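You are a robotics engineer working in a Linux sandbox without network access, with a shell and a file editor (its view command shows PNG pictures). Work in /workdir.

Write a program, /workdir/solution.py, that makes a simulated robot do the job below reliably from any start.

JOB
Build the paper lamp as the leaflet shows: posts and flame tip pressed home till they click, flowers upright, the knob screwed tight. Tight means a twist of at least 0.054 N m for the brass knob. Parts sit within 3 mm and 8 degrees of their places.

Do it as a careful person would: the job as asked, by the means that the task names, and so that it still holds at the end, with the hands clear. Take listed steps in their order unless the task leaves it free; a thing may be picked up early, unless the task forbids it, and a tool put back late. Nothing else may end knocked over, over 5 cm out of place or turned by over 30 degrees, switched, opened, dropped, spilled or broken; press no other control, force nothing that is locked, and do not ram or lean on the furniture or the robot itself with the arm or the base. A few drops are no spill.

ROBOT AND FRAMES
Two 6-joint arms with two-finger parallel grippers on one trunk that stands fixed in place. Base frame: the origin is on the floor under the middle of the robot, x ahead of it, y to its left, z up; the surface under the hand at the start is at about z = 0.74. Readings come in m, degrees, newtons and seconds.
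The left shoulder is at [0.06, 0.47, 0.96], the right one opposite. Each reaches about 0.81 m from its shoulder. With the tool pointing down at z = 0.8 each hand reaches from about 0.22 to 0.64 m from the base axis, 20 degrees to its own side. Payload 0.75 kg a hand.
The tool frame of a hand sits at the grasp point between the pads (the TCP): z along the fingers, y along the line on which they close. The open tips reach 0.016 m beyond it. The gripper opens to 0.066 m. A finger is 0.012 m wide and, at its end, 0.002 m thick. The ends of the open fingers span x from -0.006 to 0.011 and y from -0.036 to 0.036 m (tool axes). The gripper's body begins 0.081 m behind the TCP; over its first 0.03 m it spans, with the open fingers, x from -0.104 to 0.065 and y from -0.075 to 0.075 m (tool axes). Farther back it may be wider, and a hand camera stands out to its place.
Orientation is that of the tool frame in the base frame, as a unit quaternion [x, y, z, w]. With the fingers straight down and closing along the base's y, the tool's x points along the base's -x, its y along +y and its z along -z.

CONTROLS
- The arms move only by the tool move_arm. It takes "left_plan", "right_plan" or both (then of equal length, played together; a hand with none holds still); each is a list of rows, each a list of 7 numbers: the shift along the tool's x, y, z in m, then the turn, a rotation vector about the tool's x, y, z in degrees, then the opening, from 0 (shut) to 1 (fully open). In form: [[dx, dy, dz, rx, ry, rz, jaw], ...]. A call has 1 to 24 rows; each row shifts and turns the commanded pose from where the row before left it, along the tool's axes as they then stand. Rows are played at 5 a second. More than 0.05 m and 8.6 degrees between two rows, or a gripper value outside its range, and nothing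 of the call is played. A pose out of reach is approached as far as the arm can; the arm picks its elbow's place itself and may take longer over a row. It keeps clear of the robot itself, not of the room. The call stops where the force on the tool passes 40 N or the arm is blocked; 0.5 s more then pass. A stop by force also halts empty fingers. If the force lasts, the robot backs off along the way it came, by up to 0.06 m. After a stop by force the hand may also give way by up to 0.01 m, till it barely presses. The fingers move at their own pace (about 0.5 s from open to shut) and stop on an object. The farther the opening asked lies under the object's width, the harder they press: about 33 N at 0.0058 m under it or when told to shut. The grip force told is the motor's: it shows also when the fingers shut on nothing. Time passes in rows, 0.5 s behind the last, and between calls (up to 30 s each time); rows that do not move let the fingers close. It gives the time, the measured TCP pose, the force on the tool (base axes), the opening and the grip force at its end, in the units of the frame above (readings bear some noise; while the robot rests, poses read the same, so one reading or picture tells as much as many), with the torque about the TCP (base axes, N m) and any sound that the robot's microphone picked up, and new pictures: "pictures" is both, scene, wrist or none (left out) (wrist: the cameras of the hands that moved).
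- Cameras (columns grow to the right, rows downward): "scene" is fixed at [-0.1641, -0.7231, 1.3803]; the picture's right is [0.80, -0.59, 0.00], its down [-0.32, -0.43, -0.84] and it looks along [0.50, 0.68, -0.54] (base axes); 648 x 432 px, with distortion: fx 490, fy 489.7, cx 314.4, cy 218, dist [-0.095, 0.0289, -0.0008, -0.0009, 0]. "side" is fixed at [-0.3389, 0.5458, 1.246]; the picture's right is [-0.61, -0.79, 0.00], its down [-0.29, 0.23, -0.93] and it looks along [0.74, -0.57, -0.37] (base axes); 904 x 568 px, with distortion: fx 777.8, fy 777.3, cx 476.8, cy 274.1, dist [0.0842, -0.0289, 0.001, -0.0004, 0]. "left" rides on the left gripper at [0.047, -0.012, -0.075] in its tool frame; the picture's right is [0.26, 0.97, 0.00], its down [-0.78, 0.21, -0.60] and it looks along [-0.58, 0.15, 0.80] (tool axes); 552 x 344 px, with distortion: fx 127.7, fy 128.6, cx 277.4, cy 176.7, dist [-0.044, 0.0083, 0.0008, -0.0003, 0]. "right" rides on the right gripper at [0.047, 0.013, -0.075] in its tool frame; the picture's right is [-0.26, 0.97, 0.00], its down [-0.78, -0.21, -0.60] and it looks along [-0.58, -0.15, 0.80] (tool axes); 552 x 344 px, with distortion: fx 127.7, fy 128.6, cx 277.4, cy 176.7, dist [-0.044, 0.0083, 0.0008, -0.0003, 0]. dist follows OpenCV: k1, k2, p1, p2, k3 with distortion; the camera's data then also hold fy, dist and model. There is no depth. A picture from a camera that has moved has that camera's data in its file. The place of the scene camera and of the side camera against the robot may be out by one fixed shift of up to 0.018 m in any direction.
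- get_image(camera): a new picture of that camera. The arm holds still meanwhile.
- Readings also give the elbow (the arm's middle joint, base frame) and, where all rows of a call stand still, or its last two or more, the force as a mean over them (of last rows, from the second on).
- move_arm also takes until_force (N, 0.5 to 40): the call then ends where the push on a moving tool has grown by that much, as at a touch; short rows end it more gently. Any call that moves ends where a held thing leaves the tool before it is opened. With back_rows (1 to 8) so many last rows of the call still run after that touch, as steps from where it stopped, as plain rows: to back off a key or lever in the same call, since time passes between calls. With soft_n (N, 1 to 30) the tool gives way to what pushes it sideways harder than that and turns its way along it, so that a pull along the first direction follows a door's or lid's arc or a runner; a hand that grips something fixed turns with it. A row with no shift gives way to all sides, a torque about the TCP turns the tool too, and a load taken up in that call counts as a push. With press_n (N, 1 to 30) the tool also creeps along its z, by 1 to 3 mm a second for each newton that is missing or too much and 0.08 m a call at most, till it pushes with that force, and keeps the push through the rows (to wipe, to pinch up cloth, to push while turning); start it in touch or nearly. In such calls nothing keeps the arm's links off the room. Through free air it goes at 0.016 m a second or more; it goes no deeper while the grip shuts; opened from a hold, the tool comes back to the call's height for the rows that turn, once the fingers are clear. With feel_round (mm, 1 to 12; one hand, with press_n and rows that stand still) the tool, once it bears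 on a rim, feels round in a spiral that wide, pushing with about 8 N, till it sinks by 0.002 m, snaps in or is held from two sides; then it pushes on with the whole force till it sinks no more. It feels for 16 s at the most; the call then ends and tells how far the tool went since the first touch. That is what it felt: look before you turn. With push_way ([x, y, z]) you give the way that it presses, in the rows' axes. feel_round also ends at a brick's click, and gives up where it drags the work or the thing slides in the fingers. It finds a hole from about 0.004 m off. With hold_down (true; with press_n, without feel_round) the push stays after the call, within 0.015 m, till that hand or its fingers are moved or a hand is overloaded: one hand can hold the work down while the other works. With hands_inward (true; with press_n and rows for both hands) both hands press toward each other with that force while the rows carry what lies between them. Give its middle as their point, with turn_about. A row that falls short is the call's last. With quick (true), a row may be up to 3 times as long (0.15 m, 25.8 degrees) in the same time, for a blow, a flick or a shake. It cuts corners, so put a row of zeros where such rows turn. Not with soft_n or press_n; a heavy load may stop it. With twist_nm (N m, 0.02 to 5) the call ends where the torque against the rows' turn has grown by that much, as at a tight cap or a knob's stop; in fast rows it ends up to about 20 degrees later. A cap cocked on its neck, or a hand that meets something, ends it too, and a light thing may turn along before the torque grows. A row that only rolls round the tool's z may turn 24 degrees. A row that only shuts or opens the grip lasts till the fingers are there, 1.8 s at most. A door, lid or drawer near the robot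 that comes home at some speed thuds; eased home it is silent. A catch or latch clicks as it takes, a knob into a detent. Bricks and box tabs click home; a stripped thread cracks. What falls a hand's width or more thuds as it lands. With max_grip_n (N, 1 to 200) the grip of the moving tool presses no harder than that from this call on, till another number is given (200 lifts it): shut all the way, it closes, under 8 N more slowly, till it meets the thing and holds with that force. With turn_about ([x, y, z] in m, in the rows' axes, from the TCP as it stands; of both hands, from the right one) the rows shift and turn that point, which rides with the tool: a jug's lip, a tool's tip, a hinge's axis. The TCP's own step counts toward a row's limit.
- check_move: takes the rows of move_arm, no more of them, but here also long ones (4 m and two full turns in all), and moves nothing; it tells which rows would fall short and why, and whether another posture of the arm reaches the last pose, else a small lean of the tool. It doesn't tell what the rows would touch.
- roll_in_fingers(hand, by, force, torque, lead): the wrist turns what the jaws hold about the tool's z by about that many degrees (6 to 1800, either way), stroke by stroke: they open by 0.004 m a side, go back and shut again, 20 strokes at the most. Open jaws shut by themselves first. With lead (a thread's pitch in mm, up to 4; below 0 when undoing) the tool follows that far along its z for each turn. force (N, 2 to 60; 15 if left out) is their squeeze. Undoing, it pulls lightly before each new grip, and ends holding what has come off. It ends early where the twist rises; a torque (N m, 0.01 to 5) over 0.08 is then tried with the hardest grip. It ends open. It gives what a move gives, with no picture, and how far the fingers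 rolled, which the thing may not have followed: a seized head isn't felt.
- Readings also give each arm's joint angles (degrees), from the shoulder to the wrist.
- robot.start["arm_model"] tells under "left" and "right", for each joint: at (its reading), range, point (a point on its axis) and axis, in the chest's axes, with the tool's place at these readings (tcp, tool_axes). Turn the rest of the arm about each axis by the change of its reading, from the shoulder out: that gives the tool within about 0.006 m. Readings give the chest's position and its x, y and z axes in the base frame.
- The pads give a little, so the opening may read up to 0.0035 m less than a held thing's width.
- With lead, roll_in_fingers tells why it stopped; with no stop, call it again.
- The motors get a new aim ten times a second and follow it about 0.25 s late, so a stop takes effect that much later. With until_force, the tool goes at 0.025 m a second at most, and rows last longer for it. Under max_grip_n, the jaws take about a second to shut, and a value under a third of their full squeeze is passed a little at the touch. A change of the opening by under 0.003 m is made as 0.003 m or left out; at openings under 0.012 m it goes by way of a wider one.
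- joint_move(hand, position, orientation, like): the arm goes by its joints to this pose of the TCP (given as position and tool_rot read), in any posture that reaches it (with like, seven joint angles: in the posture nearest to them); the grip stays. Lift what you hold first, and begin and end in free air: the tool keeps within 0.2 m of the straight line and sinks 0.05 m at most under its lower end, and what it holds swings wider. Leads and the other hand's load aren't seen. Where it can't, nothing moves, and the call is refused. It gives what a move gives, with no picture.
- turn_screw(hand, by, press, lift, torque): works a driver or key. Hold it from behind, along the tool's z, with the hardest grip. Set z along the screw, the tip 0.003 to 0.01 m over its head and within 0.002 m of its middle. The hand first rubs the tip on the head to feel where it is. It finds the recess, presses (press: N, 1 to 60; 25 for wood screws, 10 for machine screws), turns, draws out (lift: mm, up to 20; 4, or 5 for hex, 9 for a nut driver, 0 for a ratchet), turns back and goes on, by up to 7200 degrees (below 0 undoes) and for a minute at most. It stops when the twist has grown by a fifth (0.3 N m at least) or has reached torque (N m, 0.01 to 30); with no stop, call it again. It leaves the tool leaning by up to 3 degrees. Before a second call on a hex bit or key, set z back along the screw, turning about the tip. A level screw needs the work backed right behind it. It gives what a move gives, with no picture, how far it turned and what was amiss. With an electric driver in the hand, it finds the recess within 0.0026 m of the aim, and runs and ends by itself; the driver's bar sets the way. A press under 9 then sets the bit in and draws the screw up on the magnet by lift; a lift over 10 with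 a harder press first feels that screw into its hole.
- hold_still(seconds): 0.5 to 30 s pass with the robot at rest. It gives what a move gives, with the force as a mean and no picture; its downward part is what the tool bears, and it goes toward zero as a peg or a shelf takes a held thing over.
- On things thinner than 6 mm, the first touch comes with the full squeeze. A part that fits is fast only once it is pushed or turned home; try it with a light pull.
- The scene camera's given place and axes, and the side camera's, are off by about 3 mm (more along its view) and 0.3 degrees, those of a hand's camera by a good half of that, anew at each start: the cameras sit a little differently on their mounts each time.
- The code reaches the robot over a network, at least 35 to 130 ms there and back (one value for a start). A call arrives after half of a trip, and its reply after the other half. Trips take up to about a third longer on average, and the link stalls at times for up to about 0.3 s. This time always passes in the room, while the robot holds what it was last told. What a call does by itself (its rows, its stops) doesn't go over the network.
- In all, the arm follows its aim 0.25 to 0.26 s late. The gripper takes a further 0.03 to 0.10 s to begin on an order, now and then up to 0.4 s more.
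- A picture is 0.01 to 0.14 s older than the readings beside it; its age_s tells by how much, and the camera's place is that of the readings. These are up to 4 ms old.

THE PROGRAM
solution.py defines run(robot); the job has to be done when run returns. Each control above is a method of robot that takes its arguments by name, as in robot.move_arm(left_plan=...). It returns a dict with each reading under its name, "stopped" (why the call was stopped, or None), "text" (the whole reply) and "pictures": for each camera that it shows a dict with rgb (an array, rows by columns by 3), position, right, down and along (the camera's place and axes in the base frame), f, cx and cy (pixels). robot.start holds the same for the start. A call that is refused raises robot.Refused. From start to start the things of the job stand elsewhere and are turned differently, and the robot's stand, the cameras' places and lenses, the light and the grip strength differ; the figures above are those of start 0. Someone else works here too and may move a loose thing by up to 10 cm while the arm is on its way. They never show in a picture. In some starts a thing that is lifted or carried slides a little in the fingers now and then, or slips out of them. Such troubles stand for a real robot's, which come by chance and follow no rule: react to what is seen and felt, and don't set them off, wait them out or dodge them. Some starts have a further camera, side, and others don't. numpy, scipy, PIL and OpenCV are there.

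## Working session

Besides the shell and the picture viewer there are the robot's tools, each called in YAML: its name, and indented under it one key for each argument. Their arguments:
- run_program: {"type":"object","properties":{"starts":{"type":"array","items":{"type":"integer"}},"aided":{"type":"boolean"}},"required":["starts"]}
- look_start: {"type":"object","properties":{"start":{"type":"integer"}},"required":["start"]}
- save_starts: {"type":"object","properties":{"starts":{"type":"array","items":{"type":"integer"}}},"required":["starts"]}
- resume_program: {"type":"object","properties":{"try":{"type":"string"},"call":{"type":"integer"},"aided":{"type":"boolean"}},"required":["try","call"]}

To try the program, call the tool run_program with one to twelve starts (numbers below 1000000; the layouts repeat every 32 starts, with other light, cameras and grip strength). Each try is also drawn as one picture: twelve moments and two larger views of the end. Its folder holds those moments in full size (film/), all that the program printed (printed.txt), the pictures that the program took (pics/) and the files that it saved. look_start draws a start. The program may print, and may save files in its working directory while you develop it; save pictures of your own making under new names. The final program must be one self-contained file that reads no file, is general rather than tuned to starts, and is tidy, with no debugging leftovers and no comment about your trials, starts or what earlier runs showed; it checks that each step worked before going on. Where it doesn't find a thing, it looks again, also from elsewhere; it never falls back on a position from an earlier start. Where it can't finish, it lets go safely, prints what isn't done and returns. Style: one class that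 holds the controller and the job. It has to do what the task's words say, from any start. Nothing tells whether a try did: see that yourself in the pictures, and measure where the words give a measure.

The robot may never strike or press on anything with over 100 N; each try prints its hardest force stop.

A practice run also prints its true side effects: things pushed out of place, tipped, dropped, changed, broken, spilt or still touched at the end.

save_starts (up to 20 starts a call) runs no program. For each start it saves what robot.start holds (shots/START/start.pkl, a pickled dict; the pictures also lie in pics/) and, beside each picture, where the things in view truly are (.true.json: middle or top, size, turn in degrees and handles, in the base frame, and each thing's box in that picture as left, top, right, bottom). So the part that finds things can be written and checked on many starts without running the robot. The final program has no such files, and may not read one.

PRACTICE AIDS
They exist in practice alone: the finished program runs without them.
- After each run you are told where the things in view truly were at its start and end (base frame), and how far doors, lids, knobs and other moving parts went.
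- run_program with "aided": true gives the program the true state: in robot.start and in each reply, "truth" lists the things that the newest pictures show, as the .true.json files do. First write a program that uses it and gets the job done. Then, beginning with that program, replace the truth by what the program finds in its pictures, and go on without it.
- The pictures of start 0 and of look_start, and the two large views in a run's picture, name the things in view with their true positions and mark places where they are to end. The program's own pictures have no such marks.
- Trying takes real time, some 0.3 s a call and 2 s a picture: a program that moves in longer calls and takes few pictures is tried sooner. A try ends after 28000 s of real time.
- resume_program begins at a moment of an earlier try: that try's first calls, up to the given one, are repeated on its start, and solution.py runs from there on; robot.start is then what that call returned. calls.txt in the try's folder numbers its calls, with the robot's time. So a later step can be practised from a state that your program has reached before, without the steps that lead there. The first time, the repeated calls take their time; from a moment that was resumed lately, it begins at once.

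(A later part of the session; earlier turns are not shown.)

```bash
cd /workdir && wc -l src/*.py && cat src/82_insert.py
```

```text
    51 src/10_head.py
   123 src/20_geom.py
   149 src/30_camera.py
   243 src/40_shape.py
    81 src/50_parts.py
   115 src/55_find.py
    51 src/57_holds.py
   295 src/60_arm.py
   109 src/70_see.py
   371 src/80_handle.py
   379 src/82_insert.py
   208 src/85_job.py
    11 src/90_run.py
  2186 total
    # Putting parts into the lamp.

    def see_lamp(self, views, shift=0.0015):
        """Measures where the lamp stands."""
        base = self.lamp[0]
        self.move_lamp(pose([*base.pose[:2, 3], MAT_Z], turn(Z * heading(base.pose))))
        fit = fit_edges(views, self.lamp, leeway((shift, shift, 0.0004), 0.15, 500 * shift))
        note("lamp", fit.quality, fit.count, 1e3 * fit.pose[:3, 3], deg(heading(fit.pose)), fit.sigma)
        if fit.quality < 0.5 and shift < 0.006:
            return self.see_lamp(views, 0.006)
        base.sure = fit.quality > 0.45
        if not base.sure:
            raise Stuck("the lamp is not where it was")
        self.move_lamp(fit.pose)
        return self.see_lamp(views, 0.001) if shift > 0.004 else None

    def move_lamp(self, place):
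        for thing in self.lamp:
            thing.pose = place @ thing.seat

    def offset(self, arm, seat):
        """How far the held part's origin is from its seat."""
        return arm.held.pose[:3, 3] - (self.lamp[0].pose @ seat)[:3, 3]

    def over(self, arm, seat, height, aside=(0, 0), lean=(0, 0, 0)):
        """The tool pose that has the held part this far over its seat, leaning by a rotation vector."""
        return twisted(self.lamp[0].pose @ seat, np.r_[aside, height, lean]) @ inverse(arm.grip)

    def sight(self, arm, watched=False):
        """Measures the lamp and the held part, also through the other hand's camera where that watches."""
        views = [self.look(each) for each in (arm, self.other(arm))[:1 + watched]]
        self.see_lamp(views[-1:])
        if watched:
            own = fit_edges(views[:1], self.lamp, leeway((0.0015, 0.0015, 0.0004), 0.15, 0.75))
            self.move_lamp(own.pose if own.quality > 0.5 else self.lamp[0].pose)
            fit = fit_edges(views[1:], self.lamp, leeway(0.001, 0.2, 0.2), arm.held.pose[:3, 3])
            note("watcher", own.quality, own.count, own.amount, fit.quality, fit.count, fit.amount[:3])
            views[1].pose = inverse(fit.motion) @ views[1].pose if fit.quality > 0.4 else views[1].pose
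            self.see_slide(arm, views[1])
        self.see_grip(arm, views)
        if norm(twist_between(arm.planned, arm.grip)[3:]) > rad(16):
            raise Stuck("the %s has swung round in the fingers" % arm.held.name)

    def height(self, arm, seat):
        return self.offset(arm, seat)[2]

    def lower(self, arm, seat, top, bottom, aside, lean, free):
        """Lowers the held part over its seat, from one height to another."""
        heights = np.linspace(top, bottom, int((top - bottom) / 0.002) + 2)
        self.creep(arm, [self.over(arm, seat, height, aside, lean) for height in heights], free)
        note("lower", 1e3 * (self.offset(arm, seat) - [*aside, bottom]), self.reply[arm.side + "_contact_force"])

    def watch(self, arm, seat):
        """Brings the other hand's camera to where it sees the held part from the side; False where it has no room."""
        watcher, way = self.other(arm), arm.way
        lowest = self.through(arm, [self.over(arm, seat, way.rim - 0.005)])[0]
        point = apply(self.lamp[0].pose @ seat, Z * way.shown)
        self.set_opening(watcher, FULL_OPENING)
        for q in self.viewpoints(watcher, point, 0.12, (), self.tool(arm)[:3, 1]):
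            if self.clearance(watcher, [q], beside=lowest)[0] > 0.02:
                self.travel(watcher, q)
                return True
        return False

    def enter(self, arm, seat, watched=False):
        """Finds the mouth of the seat: leaning, the part dips its lowest corner in and slides home along it."""
        way, outward = arm.way, (self.lamp[0].pose @ seat)[:3, 3] - SHOULDER[arm.side] - arm.errors[12:]
        corners = [self.lamp[0].pose[:3, :3] @ unit(np.array([*corner, 0])) for corner in CORNERS]
        toward = max(corners, key=lambda corner: corner @ outward - sum(
            self.solve(arm, self.over(arm, seat, height, lean=np.cross(Z, corner) * rad(way.lean + 2))) is None
            for height in (0, way.rim + 0.012)))
        lean, clear = np.cross(Z, toward) * rad(way.lean), way.rim + 0.005
        for attempt in range(14):
            aside = self.random.normal(size=2) * min(attempt, 4) * 0.0003 - toward[:2] * way.lead
            self.lower(arm, seat, clear + 0.004, clear, aside, lean, True)
            self.sight(arm, watched)
            if norm(self.offset(arm, seat) - [*aside, clear]) > 0.005:
                continue
            self.lower(arm, seat, clear, way.rim - 0.003, aside, lean, False)
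            for force in (0, 1, 2, 3):
                if not way.inside < self.height(arm, seat) < way.rim + 0.003:
                    break
                goal = self.over(arm, seat, way.rim - 0.004, aside + 1.6 * toward[:2] * way.lead, lean)
                self.glide(arm, goal, 0.002, push=force * (toward * way.lead * 400 - Z))
                note("slide", 1e3 * self.offset(arm, seat), self.reply[arm.side + "_contact_force"])
            self.sight(arm, watched)
            if self.height(arm, seat) < way.inside or arm.held.clicked:
                return
            self.rise(arm, 0.008)
        arm.awry = not watched
        raise Stuck("the %s does not find its seat" % arm.held.name)

    def plug(self, arm, seat):
        """Sets the flame on its peg until it gives under a light push; more than a small lift would raise the candle."""
        way, upright = arm.way, np.zeros(3)
        self.lower(arm, seat, way.rim + 0.009, way.rim + 0.005, (0, 0), upright, True)
        for attempt in range(8):
            self.sight(arm)
            aside = self.random.normal(size=2) * min(attempt, 3) * 0.0003
            self.lower(arm, seat, way.rim + 0.004, way.rim - 0.002, aside, upright, False)
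            heights = [self.height(arm, seat)]
            for force in (4, 7, 9):
                self.push_down(arm, self.over(arm, seat, 0, aside), force)
                heights.append(self.height(arm, seat))
                if heights[-1] < way.inside or min(max(heights), way.rim) - heights[-1] > 0.0009 or arm.held.clicked:
                    return
            self.glide(arm, self.over(arm, seat, way.rim + 0.003), 0.002, free=False)
        arm.awry = True
        raise Stuck("the flame does not find its peg")

    def pane_over(self, arm, seat, corner, tilt, swing=0.0):
        """The tool pose that has a pane's near lower corner this far from its groove's mouth, the far one tilted up."""
        place = pose(PANE_CORNERS[0] + corner + Z * HANDLING["pane"].rim, turn(Z * rad(swing)) @ turn(-Y * rad(tilt)))
        return self.lamp[0].pose @ seat @ place @ pose(-PANE_CORNERS[0]) @ inverse(arm.grip)

    def pane_corners(self, arm, seat):
        """How far the held pane's lower corners are from the mouths of their grooves."""
        corners = apply(inverse(self.lamp[0].pose @ seat) @ arm.held.pose, PANE_CORNERS)
        return corners - PANE_CORNERS - Z * HANDLING["pane"].rim

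    def hover(self, arm, seat, watched):
        """Holds the tilted pane over its near groove; True where the cameras then show it there."""
        self.creep(arm, [self.pane_over(arm, seat, Z * height, 5) for height in np.linspace(0.021, 0.015, 4)])
        self.sight(arm, watched)
        return norm(self.pane_corners(arm, seat)[0] - Z * 0.015) < 0.004

    def thread_near_corner(self, arm, seat, aim, spread):
        """Dips the tilted pane's near corner into its groove, and mends the aim; True where it sinks in."""
        wanted = np.array([0.0006, self.random.normal() * spread, 0.0])
        heights = np.linspace(0.013, -0.003, 8)
        self.creep(arm, [self.pane_over(arm, seat, wanted + aim + Z * height, 5) for height in heights], False)
        near = self.pane_corners(arm, seat)[0]
        note("near", 1e3 * near, 1e3 * wanted[1], 1e3 * aim)
        aim[:2] = np.clip(aim - 0.3 * (near - wanted), -0.0012, 0.0012)[:2]
        return near[2] < -0.0012

    def thread_far_corner(self, arm, seat):
        """Levels the pane about its near corner; True where the far one has sunk into its groove as well."""
        for attempt in range(6):
            swing = self.random.normal() * min(attempt, 3) * 0.15
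            self.glide(arm, self.pane_over(arm, seat, [0.0005, 0, -0.005], 5, swing), 0.003, free=False)
            if self.pane_corners(arm, seat)[0, 2] > -0.0025:
                return False
            tools = [self.pane_over(arm, seat, [-0.0005, 0, -0.005], tilt, swing) for tilt in np.linspace(5, 1, 6)]
            self.creep(arm, tools, False)
            note("far", 1e3 * self.pane_corners(arm, seat).ravel(), swing)
            if self.pane_corners(arm, seat)[1, 2] < -0.0018:
                return True
        return False

    def seen_in_grooves(self, arm, seat, count, watched):
        """Whether the cameras show so many of the pane's lower corners in their grooves."""
        self.sight(arm, watched)
        corners = self.pane_corners(arm, seat)[:count]
        note("corners", 1e3 * corners.ravel())
        return (np.abs(corners[:, :2]) < 0.0024).all() and (corners[:, 2] < -0.001).all()

    def thread(self, arm, seat, watched):
        """Threads a pane into both grooves."""
        aim = np.zeros(3)
        for attempt in range(20):
            if (self.hover(arm, seat, watched) and self.thread_near_corner(arm, seat, aim, min(attempt, 4) * 0.00015)
                    and self.seen_in_grooves(arm, seat, 1, watched)
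                    and self.thread_far_corner(arm, seat) and self.seen_in_grooves(arm, seat, 2, watched)):
                return
            self.glide(arm, shifted(self.tool(arm), Z * (0.021 - self.pane_corners(arm, seat)[:, 2].min())), 0.005, free=False)
        raise Stuck("the pane does not find its grooves")

    def let_down(self, arm, seat):
        """Lets a pane down its grooves, as far as the hand has room."""
        way = arm.way
        heights = np.arange(0.001, way.free + 0.001, 0.002)
        path = self.through(arm, [self.over(arm, seat, height) for height in heights])
        last = min(heights[self.clearance(arm, path, way.opening, [arm.held]) > 0.002], default=way.free)
        for height in (0.12, 0.102, 0.07, 0.035, last):
            self.glide(arm, self.over(arm, seat, height), 0.005, free=False)
            note("down", 1e3 * self.offset(arm, seat), 1e3 * height)
            if self.height(arm, seat) > height + 0.006:
                raise Stuck("the pane jams in its grooves")

    def push_down(self, arm, goal, force):
        """Pushes with a force from where the hand is, straight over a tool pose."""
        self.follow(arm, self.through(arm, [shifted(goal, Z * (self.tool(arm)[2, 3] - goal[2, 3]))]), push=-Z * force)
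        note("press", force, 1e3 * (self.tool(arm)[:3, 3] - goal[:3, 3]), self.reply[arm.side + "_contact_force"])

    def press(self, arm, goal, least, travel):
        """Pushes down toward a tool pose, ever harder, until it clicks or the hand slides off."""
        for force in range(least, 32, 3):
            self.push_down(arm, goal, force)
            miss = self.tool(arm)[:3, 3] - goal[:3, 3]
            if arm.held.clicked or miss[2] < -travel or norm(miss[:2]) > travel:
                break
        self.relax(arm)

    def held_stance(self, arm, seat):
        """The stance in which an arm can put its part in as it holds it, or None."""
        way = HANDLING[kind_of(arm.held)]
        place, grasp = shifted(self.lamp[0].pose @ seat, Z * way.free), inverse(arm.grip)
        if arm.way is not way or arm.awry or distance(arm.held.shape, apply(grasp, PADS)) > 0.002:
            return None
        return self.stance(arm, arm.held, way, place, grasp, way.rim + 0.02 - way.free)

    def sits(self, arm, thing):
        """Looks at the part last put in, from several sides; False, and the part loose again, where it is not in its place."""
        way, views = HANDLING[kind_of(thing)], [self.look(arm)]
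        spin, proud = 2 * (len(way.spins) < 5), way.rest if kind_of(thing) in PRESSING else 0
        self.lamp.pop()
        for _ in range(3):
            top = apply(self.lamp[0].pose @ thing.seat, Z * thing.shape.high[2])
            views += filter(None, [self.inspect(arm, top, 0.13, views, thing.pose[:3, 1])])
            self.see_lamp(views[-2:])
            thing.pose = self.lamp[0].pose @ shifted(thing.seat, Z * proud / 2)
            fit = fit_edges(views[-2:], [thing], leeway((0.001, 0.001, 0.004), 2, spin), middle_of(thing))
            for angle in range(6 * (fit.quality < 0.75)):
                guess = twisted(thing.pose, np.r_[0, 0, 0.003, rad(18) * np.cos(angle), rad(18) * np.sin(angle), 0])
                askew = fit_edges(views[-2:], [copy_at(thing, guess)], leeway(0.003, 8, spin), middle_of(thing))
                fit = askew if askew.quality > fit.quality + 0.08 and askew.count > fit.count else fit
            off = twist_between(self.lamp[0].pose @ thing.seat, fit.pose)
            note("misfit", thing.name, fit.quality, fit.count, 1e3 * off[:3], deg(off[3:]), fit.sigma)
            if fit.quality > 0.5 and norm(off[:2]) < 0.003 and off[2] < 0.0028 + proud and norm(off[3:]) < rad(6):
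                self.adopt(thing, shifted(thing.seat, Z * np.clip(off[2], 0, proud)))
                return True
        thing.pose, thing.sure = fit.pose, fit.quality > 0.6
        return False

    def adopt(self, thing, seat):
        """From now on the part moves with the lamp."""
        thing.seat = seat
        self.lamp.append(thing)
        self.move_lamp(self.lamp[0].pose)

    def put_in(self, stance, seat):
        """Puts the held part into its seat and lets go of it."""
        arm, way, seat = stance.arm, stance.way, seat @ stance.spin
        thing, kind = arm.held, kind_of(arm.held)
        self.make_room(arm)
        self.travel(arm, stance.path[0])
        arm.planned = arm.grip
        self.sight(arm)
        watched = kind in PASSING and self.watch(arm, seat)
        if watched:
            self.sight(arm, True)
        if kind == "pane":
            self.thread(arm, seat, watched)
            self.make_room(arm)
            self.let_down(arm, seat)
        elif kind == "flame":
            self.plug(arm, seat)
        else:
            self.enter(arm, seat, watched)
            self.make_room(arm)
            self.glide(arm, self.over(arm, seat, way.rest - 0.001), 0.003, push=-Z * 1.0)
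            note("in", 1e3 * self.offset(arm, seat))
        if kind in PRESSING and not thing.clicked:
            self.press(arm, self.over(arm, seat, 0), 10 if kind == "flame" else 4, 0.0035)
        if kind == "knob":
            self.start_thread(arm)
            seat = shifted(seat, Z * way.rest)
        self.adopt(thing, seat)
        self.let_go(arm)
        self.move_lamp(self.lamp[0].pose)

    def press_on_top(self, thing):
        """Pushes a post or the flame home from its top, where the fingers cannot slide."""
        way = PRESSING[kind_of(thing)]
        stance = self.best(self.stances(thing, way, thing.pose, 0.01), thing)
        arm, seat = stance.arm, thing.seat
        self.make_room(arm)
        self.take(thing, stance, leeway((0.0005, 0.0005, 0.0007), 1.2, 0.5), thing.pose[:3, 3])
        self.press(arm, self.over(arm, seat @ stance.spin, 0), 4, 0.012)
        self.let_go(arm)
        self.move_lamp(self.lamp[0].pose)

    def drag_lamp(self, goal):
        """Slides the base over the mat by the candle in its ring."""
        base, candle, flame = self.lamp
        way, move = HANDLING["candle"], np.append(goal - base.pose[:2, 3], 0)
        ends = [(stance, self.solve(stance.arm, shifted(candle.pose @ stance.spin @ stance.grasp @ pose(-Z * 0.04), move)))
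                for stance in self.stances(candle, way, candle.pose, 0.01)]
        stance = self.best([stance for stance, q in ends if q is not None and self.comfort(q) > 5
                            and self.clearance(stance.arm, [q], way.opening, self.lamp, alone=True)[0] > 0.01], candle)
        arm = stance.arm
        self.make_room(arm)
        self.take(candle, stance)
        seat, start, arm.planned = candle.seat @ stance.spin, shifted(self.tool(arm), -base.pose[:3, 3] * [1, 1, 0]), arm.grip
        self.lamp, flame.pose = [base], None
        try:
            for _ in range(16):
                move, before = np.append(goal - base.pose[:2, 3], 0), candle.pose[:3, 3]
                if norm(self.offset(arm, seat)) > 0.005:
                    self.rise(arm, 0.012)
                    self.enter(arm, seat)
                    self.glide(arm, self.over(arm, seat, -0.001), 0.003, push=-Z * 1.0)
                elif norm(move) < 0.005:
                    break
                else:
                    step = unit(move) * min(norm(move) + 0.002, 0.02)
                    self.glide(arm, shifted(start, base.pose[:3, 3] * [1, 1, 0] + step), 0.003, push=2.5 * unit(move) - 3 * Z)
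                    self.move_lamp(shifted(base.pose, (candle.pose[:3, 3] - before) * [1, 1, 0]))
                self.see_lamp([self.look(arm)], 0.003)
                note("drag", 1e3 * self.offset(arm, seat))
        finally:
            self.lamp = [base, candle, flame]
            self.move_lamp(base.pose)
        self.let_go(arm)
        self.see_lamp([self.look(arm)])

    # Screwing the knob on.

    def sweep(self, arm, knob, place, grasp):
        """The turns about the knob's axis, clockwise in order, through which an arm can carry a hold on it."""
        turns = [np.eye(4)]
        for sign in (1, -1):
            last = self.solve(arm, place @ grasp)
            for angle in range(10, 81, 10):
                each = pose((0, 0, 0), turn(Z * sign * rad(angle)))
                q = self.solve(arm, place @ each @ grasp)
                if (q is None or last is None or self.comfort(q) < 8 or np.abs(q - last).max() > rad(35)
                        or self.clearance(arm, [q], HANDLING["knob"].opening, [knob], alone=True)[0] < 0.002):
                    break
                turns, last = [each, *turns] if sign > 0 else [*turns, each], q
        return turns

    def stroke(self, arm, tools, axis):
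        """Turns the gripped knob, pressing lightly; gives the twist at the end, as read and from the wrist's lag."""
        self.follow(arm, self.through(arm, tools), push=-Z * 1.5)
        lever = self.tool(arm)[:3, 3] - axis
        moment = self.reply[arm.side + "_moment"] + np.cross(lever, self.reply[arm.side + "_contact_force"])
        return moment[2], twist_between(tools[-1], self.tool(arm))[5] * STIFFNESS[5]

    def start_thread(self, arm):
        place, grasp = arm.held.pose, inverse(arm.grip)
        tools = [place @ each @ grasp for each in self.sweep(arm, arm.held, place, grasp) if heading(each) <= 0]
        self.stroke(arm, tools, place[:3, 3])

    def see_knob(self, arm, knob):
        """Measures the lamp, and how far the knob still stands over the lid."""
        view = self.look(arm)
        self.see_lamp([view])
        fit = fit_edges([view], [knob], leeway((0.0002, 0.0002, 0.0007), 0, 0))
        if fit.quality > 0.45:
            knob.seat = shifted(knob.seat, Z * (fit.pose[2, 3] - knob.pose[2, 3]))
            self.move_lamp(self.lamp[0].pose)
        note("knob", fit.quality, 1e3 * (knob.seat[2, 3] - SEATS["knob"][0][2, 3]))
        return knob.seat[2, 3] - SEATS["knob"][0][2, 3]

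    def tighten(self, knob):
        """Screws the knob down stroke by stroke; the grip is so light that it slips before the lamp turns along."""
        way = HANDLING["knob"]
        choices = [(stance, self.sweep(stance.arm, knob, knob.pose @ stance.spin, stance.grasp))
                   for stance in self.stances(knob, way, knob.pose, 0.01)]
        stance, turns = self.best(sorted(choices, key=lambda each: each[0].cost + 20 / len(each[1])), knob)
        arm, twists, step = stance.arm, self.twists, PITCH * (len(turns) - 1) / 36
        self.make_room(arm)
        arm.way = way
        self.set_opening(arm, way.opening)
        self.travel(arm, stance.path[2])
        self.see_knob(arm, knob)
        self.glide(arm, knob.pose @ stance.spin @ stance.grasp, 0.008)
        done = len(turns) - sum(heading(each) < 0 for each in turns)
        for _ in range(int(0.011 / max(step, 1e-4))):
            gap = self.see_knob(arm, knob)
            tools = [knob.pose @ stance.spin @ each @ stance.grasp for each in turns]
            self.follow(arm, self.through(arm, tools[:done][::-1]))
            self.settle(arm, tools[0], 0.0012, 3)
            self.set_opening(arm, 0.0, max_grip_n=SCREWING_GRIP)
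            if abs(arm.width - way.width) > 0.004:
                raise Stuck("the fingers did not get hold of the knob")
            twists.append(self.stroke(arm, tools, knob.pose[:3, 3]))
            note("stroke", len(turns), *twists[-1], arm.squeeze, arm.width)
            self.relax(arm)
            self.set_opening(arm, way.opening, max_grip_n=200)
            knob.seat, done = shifted(knob.seat, -Z * min(step, max(gap, 0))), len(turns)
            if len(twists) > 6 and gap < 0.0018:
                read, felt = (twists[-3:] - np.median(twists[:int(len(twists) * 0.6)], axis=0)).T
                if read[1:].mean() > TIGHT and felt[1:].min() > 1.6 * TIGHT and felt.mean() > 1.9 * TIGHT:
                    print("The knob is tight, with about %.2f N m." % felt[1:].mean())
                    return self.let_go(arm)
        raise Stuck("the knob does not get tight")
```

```bash
cd /workdir && cat src/80_handle.py
```

```text
    # Finding parts.

    def nearest_arm(self, point):
        return min(self.arms, key=lambda arm: self.span(arm, point) + (arm.held is not None))

    @staticmethod
    def span(arm, point):
        return norm((point - SHOULDER[arm.side] - arm.errors[12:])[:2])

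    def close_views(self, point, count=2, span=0.13):
        arm, views = self.nearest_arm(point), []
        self.make_room(arm)
        for _ in range(count):
            view = self.inspect(arm, point, span, views)
            views += [view] if view else []
        return views

    def make_room(self, arm):
        if self.other(arm).held is None:
            self.park(self.other(arm))

    def confirm(self, thing):
        """Looks closely where a part is thought to lie; True, and its pose made exact, where it is there."""
        size = norm(thing.shape.high - thing.shape.low)
        views = self.close_views(middle_of(thing), 2, 0.11 + 0.4 * size)
        if not views:
            return False
        lean = 8 if size < 0.1 else 2
        fit = fit_part(views, thing, 0.003, lean)
        if fit.quality * fit.contrast < 0.3 or fit.quality < 0.85:
            near = [each for each in sightings(views, thing, 2)
                    if norm(apply(each.pose, thing.shape.middle) - middle_of(thing)) < 0.05]
            fit = max([fit, *near], key=lambda each: (each.quality + 0.05 * (each is fit)) * each.contrast)
        fit = fit_part(views, copy_at(thing, fit.pose), 0.002, lean)
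        note("confirm", thing.name, fit.quality, fit.contrast, 1e3 * (fit.pose[:3, 3] - thing.pose[:3, 3]))
        if fit.quality < 0.52 or fit.contrast < 0.2:
            return False
        thing.pose, thing.sure = fit.pose, True
        return True

    def search(self, near):
        """Ever more views: round a point, then over the whole board, from near and from farther off."""
        if near is not None:
            yield self.close_views([*near[:2], MAT_Z], 3, 0.2)
        for span, arm in itertools.product((0.2, 0.27), [arm for arm in self.arms if arm.held is None]):
            self.make_room(arm)
            views = []
            for point in SURVEY[arm.side]:
                views += filter(None, [self.inspect(arm, [*point, MAT_Z], span, views[-1:])])
            yield views

    def find(self, thing):
        """Makes sure of where a loose part lies."""
        if thing.pose is not None and self.confirm(thing):
            return
        near, thing.pose = None if thing.pose is None else middle_of(thing), None
        for views in self.search(near):
            for fit in sightings(views, thing)[:2]:
                note("sighting", thing.name, fit.quality, fit.contrast, 1e3 * apply(fit.pose, thing.shape.middle))
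                thing.pose = fit.pose
                if fit.quality * fit.contrast > 0.12 and self.confirm(thing):
                    return
                thing.pose = None
        raise Stuck("the %s is not to be found" % thing.name)

    # Planning how to take and place.

    def stance(self, arm, thing, way, place, grasp, rise, ignore=()):
        """The easiest way for an arm to have this hold on a part at a place, with room to come, go and rise."""
        found = []
        for spin in way.spins:
            tool = place @ spin @ grasp
            path = self.easy_path(arm, [shifted(tool, Z * rise), tool, tool @ pose(-Z * 0.04)])
            if path:
                ease = min(self.comfort(q) for q in path)
                found.append(Record(cost=max(0, 22 - ease) ** 2 / 200 + 0.1 * (abs(path[1][5]) + abs(path[1][3])),
                                    arm=arm, way=way, spin=spin, grasp=grasp, path=path))
        best = None
        for each in sorted(found, key=lambda each: each.cost):
            if best is None or each.cost < best.cost:
                gap = self.clearance(arm, each.path, way.opening, [thing, *ignore], alone=True).min()
                each.cost += max(0, 0.006 - gap) * 150
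                if gap > 0 and (best is None or each.cost < best.cost):
                    best = each
        return best

    def stances(self, thing, way, place, rise, ignore=()):
        """The stances of both arms for each hold, best first."""
        found = []
        for arm, (dislike, grasp) in itertools.product(self.arms, way.holds):
            stance = self.stance(arm, thing, way, place, grasp, rise, ignore)
            if stance:
                stance.cost += dislike / 2
                found.append(stance)
        return sorted(found, key=lambda each: each.cost)

    @staticmethod
    def best(choices, thing):
        if not choices:
            raise Stuck("the %s is out of reach" % thing.name)
        return choices[0]

    @staticmethod
    def pair(takes, places):
        """The best stances in which one arm both takes a part and places it, or None."""
        pairs = [Record(cost=take.cost + place.cost, take=take, place=place) for take in takes for place in places
                 if take.arm is place.arm and take.grasp is place.grasp]
        return min(pairs, key=lambda each: each.cost, default=None)

    def at_seat(self, thing, seat):
        way = HANDLING[kind_of(thing)]
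        return self.stances(thing, way, shifted(self.lamp[0].pose @ seat, Z * way.free), way.rim + 0.02 - way.free)

    def at_rest(self, thing, ways=HANDLING):
        way = ways.get(kind_of(thing))
        return self.stances(thing, way, thing.pose, way.lift) if way else []

    def route(self, thing, seat):
        """The best way to bring a part to its seat, with one hand or from hand to hand, or None."""
        places = self.at_seat(thing, seat)
        routes = [self.pair(self.at_rest(thing), places)]
        for take in self.at_rest(thing, PASSING):
            routes += [Record(cost=take.cost + place.cost + (4 if place.arm is take.arm else 0.7), take=take, place=place)
                       for place in places]
        return min(filter(None, routes), key=lambda each: each.cost, default=None)

    @staticmethod
    def gap_round(thing, place, others):
        """The gap that a part at this place would leave to the others."""
        points = apply(place, thing.shape.skin)
        return min(distance(other.shape, apply(inverse(other.pose), points)).min()
                   for other in others if other.pose is not None and other is not thing)

    def free_places(self, thing, rests=None):
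        """Poses in which a part can be put down on the mat, clear of all else, the nearest first."""
        spots = [np.array([x, y]) for x in (-0.115, -0.065, -0.005) for y in np.arange(-0.39, 0.4, 0.06)]
        for spot in sorted(spots, key=lambda spot: norm(spot - middle_of(thing)[:2])):
            for rest in rests or LOOKS[kind_of(thing)].steady:
                place = resting(thing.shape, rest, spot)
                if self.gap_round(thing, place, [self.board, *self.things]) > 0.02:
                    yield place

    def takes(self, thing):
        return self.at_rest(thing)[:4] + self.at_rest(thing, ENDWISE)

    def stopover(self, thing, takes, places):
        """A way to take a part to a free place, or None; if possible one that leads on to one of the placing stances."""
        def there(stances):
            return list(filter(None, (self.stance(each.arm, thing, each.way, place, each.grasp, each.way.lift)
                                      for each in stances)))

        best = None
        for count, place in enumerate(self.free_places(thing) if takes and places else []):
            second = self.pair(there(places[:3]), places)
            onward = second.cost if second else 10 + 30 * self.span(places[0].arm, place[:3, 3])
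            first = self.pair(takes, there(takes)) if best is None or onward < best.total else None
            if first and (best is None or onward + first.place.cost < best.total):
                best = Record(**vars(first), goal=place, onward=onward, total=onward + first.place.cost)
            if best and best.total < 1.3 + 0.006 * count:
                break
        return best

    # Taking and letting go.

    def take(self, thing, stance, freedom=None, pivot=None):
        """Grips a part, after a last look at it from just above."""
        arm, way = stance.arm, stance.way
        arm.way = way
        self.set_opening(arm, way.opening)
        self.travel(arm, stance.path[2])
        view, fast = self.look(arm), self.built_in(thing)
        if fast:
            self.see_lamp([view])
        if freedom is None:
            small = norm(thing.shape.high - thing.shape.low) < 0.1
            freedom, pivot = leeway((0.003, 0.003, 0.0005), 1.5 if small else 0.4, 7 if small else 2), middle_of(thing)
        fit = fit_edges([view], [thing], freedom, pivot)
        note("take", thing.name, fit.quality, fit.count, 1e3 * (apply(fit.pose, thing.shape.middle) - middle_of(thing)))
        thing.sure = False
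        if fit.quality > 0.45:
            thing.pose = fit.pose
        elif not fast:
            raise Stuck("the %s is not where it was" % thing.name)
        tool = thing.pose @ stance.spin @ stance.grasp
        self.glide(arm, tool @ pose(-Z * 0.015))
        self.glide(arm, tool, 0.008)
        self.settle(arm, tool, 0.0015, 3, (0, 0, 0.012))
        self.set_opening(arm, 0.0)
        note("gripped", arm.width, arm.squeeze, 1e3 * twist_between(tool, self.tool(arm))[:3])
        if not way.width - 0.0045 < arm.width < way.width + 0.003 or arm.width < 0.0004:
            self.let_go(arm)
            raise Stuck("the fingers did not get hold of the %s" % thing.name)
        thing.pose = thing.pose @ stance.spin
        grip = inverse(self.tool(arm)) @ thing.pose
        grip[1, 3] -= apply(grip, apply(stance.grasp, (0.004, 0, 0.012)))[1]
        arm.held, arm.grip, arm.taken, arm.gauge, arm.awry = thing, grip, grip, arm.width, False
        self.expect_load(arm)

    @staticmethod
    def expect_load(arm):
        slope = jacobian(arm.side, arm.q, SHOULDER[arm.side]) @ (jacobian(arm.side, arm.q)[2] / STIFFNESS)
        arm.doubt = arm.doubt + np.outer(slope, slope) * 0.5 ** 2

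    def rise(self, arm, height):
        self.glide(arm, shifted(self.tool(arm), Z * height), 0.012)

    def relax(self, arm):
        self.follow(arm, [arm.q], free=False)

    def let_go(self, arm):
        """Opens the fingers and draws them back as far as the arm reaches."""
        self.relax(arm)
        arm.held = None
        self.set_opening(arm, arm.way.opening, max_grip_n=200)
        self.expect_load(arm)
        path = (self.solve(arm, self.tool(arm) @ pose(-Z * back)) for back in (0.01, 0.02, 0.03, 0.04))
        self.follow(arm, list(itertools.takewhile(lambda q: q is not None, path)))

    def see_slide(self, arm, view):
        """Measures how far the held part has slid and swung between the pads, in a view of the other hand's camera."""
        tool, fits = self.tool(arm), []
        pads, freedom = apply(tool, PADS), leeway((0.003, 0, 0.003), (0, 3), 0, tool[:3, :3])
        for swing in (0, 10, -10, 20, -20, 30, -30, 40, -40):
            guess = tool @ pose(PADS, turn(Y * rad(swing))) @ pose(-PADS) @ arm.taken
            fits.append(fit_edges([view], [copy_at(arm.held, guess)], freedom, pads))
            if fits[-1].quality > 0.8:
                break
        best = max(fits, key=lambda fit: fit.quality * fit.count)
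        note("swing", best.quality, best.count, (twist_between(np.eye(4), inverse(tool @ arm.taken) @ best.pose) * [1e3, 0, 1e3, 0, 57.3, 0])[::2])
        if best.quality > 0.55 and abs(unit(view.pose[:3, 3] - middle_of(arm.held)) @ tool[:3, 1]) > 0.4:
            arm.taken = inverse(tool) @ best.pose

    def see_grip(self, arm, views):
        """Measures how the held part sits in the fingers: as it was taken, unless it has clearly slid."""
        thing, tool = arm.held, self.tool(arm)
        thing.pose, pads = tool @ arm.taken, apply(tool, PADS)
        slack = len(views)
        near = fit_edges(views, [thing], slack * leeway((0.0004, 0.0003, 0.0004), (0.4, 0.6), 0.4, tool[:3, :3]), pads)
        wide = near if near.quality > 0.75 else fit_edges(
            views, [thing], leeway((0.003, 0.0005, 0.003), (1, 4), 1, tool[:3, :3]), pads)
        slid = wide.quality > max(0.5, near.quality + 0.22)
        fit = wide if slid else near
        note("grip", near.quality, wide.quality, "SLID" * slid, 1e3 * (inverse(thing.pose) @ fit.pose)[:3, 3])
        arm.grip = inverse(tool) @ fit.pose if fit.quality > 0.35 else arm.taken
        arm.taken = arm.grip if slid or len(views) > 1 else arm.taken
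        self.carry_along(arm)
        return fit

    def lift_clear(self, arm):
        for _ in range(8):
            if self.clearance(arm, [arm.q])[0] < 0.008:
                self.rise(arm, 0.02)

    def pick_up(self, thing, stance):
        self.make_room(stance.arm)
        self.take(thing, stance)
        self.rise(stance.arm, stance.way.lift)
        if self.gap_round(thing, thing.pose, self.lamp) < 0.003:
            self.lift_clear(stance.arm)
        self.see_grip(stance.arm, [self.look(stance.arm)])

    def show(self, giver):
        """Holds a part upright in front of the robot, where the other hand's camera sees how it sits in the fingers."""
        thing, taker = giver.held, self.other(giver)
        meeting = pose(giver.errors[12:] + [0.27, 0, 0.94], turn(Z * MIRROR[giver.side] * np.pi / 2))
        self.park(taker)
        self.travel(giver, self.through(giver, [meeting @ inverse(giver.grip)])[0])
        views = [self.look(giver)]
        self.set_opening(taker, FULL_OPENING)
        views += filter(None, [self.inspect(taker, apply(thing.pose, Z * 0.09), 0.15, (), thing.pose[:3, 1])])
        if len(views) > 1:
            self.see_slide(giver, views[1])
        self.see_grip(giver, views)

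    def hand_over(self, giver, choices):
        """The other hand takes the part from the far side, with the first of these ways and holds that has room."""
        thing, taker, spin = giver.held, self.other(giver), pose((0, 0, 0), turn(Z * np.pi))
        self.show(giver)
        stances, giver.held = [], None
        try:
            for way, grasp in choices:
                path = [self.solve(taker, thing.pose @ spin @ grasp @ pose(-Z * back)) for back in (0, 0.02, 0.04)]
                if all(q is not None for q in path) and self.clearance(taker, path, way.opening, [thing]).min() > 0.002:
                    stances.append(Record(arm=taker, way=way, spin=spin, grasp=grasp, path=path))
            freedom = leeway((0.0007, 0.003, 0.0007), (1, 0.3), 2, thing.pose[:3, :3])
            self.take(thing, self.best(stances, thing), freedom, apply(self.tool(giver), PADS))
        finally:
            giver.held = None if taker.held else thing
        self.let_go(giver)
        self.park(giver)
        self.see_grip(taker, [self.look(taker)])

    def relay(self, thing, route):
        """Moves a part to another place on the mat."""
        note("relay", thing.name, 1e3 * route.goal[:3, 3], route.cost, route.onward)
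        self.pick_up(thing, route.take)
        self.put_down(route.take.arm, route.goal @ route.place.spin)
        self.find(thing)

    def ways_out(self, thing):
        """Straight slides that take a part past all else to where it can be gripped, the shortest first."""
        others = [self.board, *self.things]
        for length, angle in itertools.product((0.04, 0.08, 0.12), rad(np.arange(0, 360, 15))):
            move = length * np.array([np.cos(angle), np.sin(angle), 0])
            gaps = [self.gap_round(thing, shifted(thing.pose, move * part), others) for part in np.linspace(0, 1, 9)]
            on_mat = (np.abs(middle_of(thing)[:2] + move[:2] - MAT_MIDDLE) < MAT_HALF - 0.02).all()
            if on_mat and min(gaps) > min(gaps[0], 0.003) - 0.001 and gaps[-1] > 0.02:
                yield move

    def raking(self, thing, move):
        """The easiest way to draw a part along a move, or None: the shut fingertips behind it, or else astride its top."""
        way, skin, found = unit(move), apply(thing.pose, thing.shape.skin), []
        extent, top = ((middle_of(thing) - skin) @ way).max(), skin[:, 2].max() - 0.001
        spots = [(extent + 0.008, MAT_Z + 0.004, 0.0), (extent + 0.024, MAT_Z + 0.004, 0.0), (extent + 0.014, MAT_Z + 0.009, 0.0),
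                 (0.3 * extent, top, 0.009), (0.3 * extent, top, 0.006), (0.3 * extent, top + 0.002, 0.003)]
        for rank, (back, height, opening) in enumerate(spots):
            for arm, azimuth, tilt in itertools.product(self.arms, range(-90, 91, 6), range(0, 61, 6)):
                tool = tool_pose([*(middle_of(thing) - way * back)[:2], height], azimuth, tilt) @ pose([-0.009, 0, -0.016])
                stroke = move + way * max(0, back - extent)
                tools = [shifted(tool, Z * 0.025)] + [shifted(tool, stroke * part) for part in np.linspace(0, 1, 7)]
                path = self.easy_path(arm, tools)
                if path:
                    gap = min(self.clearance(arm, path[:1 + (back > extent)], opening, alone=True).min(),
                              self.clearance(arm, path, opening, [thing], alone=True).min())
                    if gap > 0:
                        cost = tilt / 200 - 200 * min(gap, 0.003) + 50 * opening * abs(tool[:3, 1] @ thing.pose[:3, 2])
                        found.append(Record(cost=cost, arm=arm, path=path, tools=tools, opening=opening, spot=(rank, azimuth, tilt, gap)))
            if found:
                return min(found, key=lambda each: each.cost)
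        return None

    def rake(self, thing):
        """Draws a part out of a spot where no fingers fit round it."""
        moves = ((move, self.raking(thing, move)) for move in self.ways_out(thing))
        move, stroke = self.best(list(itertools.islice((each for each in moves if each[1]), 1)), thing)
        arm, tools = stroke.arm, stroke.tools
        note("rake", 1e3 * move, arm.side, stroke.cost, stroke.spot)
        self.make_room(arm)
        self.set_opening(arm, stroke.opening)
        self.travel(arm, stroke.path[0])
        self.look(arm)
        self.glide(arm, shifted(tools[1], Z * 0.008), 0.004)
        self.settle(arm, shifted(tools[1], Z * 0.008), 0.0012)
        for tool in tools[1:]:
            self.glide(arm, tool, 0.004, push=-Z * 3.0 * (stroke.opening > 0))
            note("raked", 1e3 * twist_between(tool, self.tool(arm))[:3], arm.width)
            self.look(arm)
        thing.pose, thing.sure = shifted(thing.pose, move), False
        self.rise(arm, 0.04)
        self.set_opening(arm, FULL_OPENING / 2)
        self.find(thing)

    def put_aside(self, arm):
        """Sets the held part down at the nearest free place that the hand can get to; a pane goes back into the rack."""
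        thing = arm.held
        slots = [slot for slot in SLOTS if self.gap_round(thing, slot, self.things) > 0.01]
        for place in [*slots, *self.free_places(thing, [np.eye(3)])] if kind_of(thing) == "pane" else self.free_places(thing):
            stance = self.stance(arm, thing, arm.way, place, inverse(arm.grip), arm.way.lift)
            if stance:
                return self.put_down(arm, place @ stance.spin)
        raise Stuck("there is no place to put the %s down" % thing.name)

    def put_down(self, arm, place):
        """Sets the held part down gently."""
        self.travel(arm, self.through(arm, [shifted(place, Z * arm.way.lift) @ inverse(arm.grip)])[0])
        self.see_grip(arm, [self.look(arm)])
        self.glide(arm, shifted(place, Z * 0.008) @ inverse(arm.grip), 0.008)
        self.creep(arm, [shifted(place, Z * height) @ inverse(arm.grip) for height in np.linspace(0.008, -0.002, 5)], False)
        self.let_go(arm)
```

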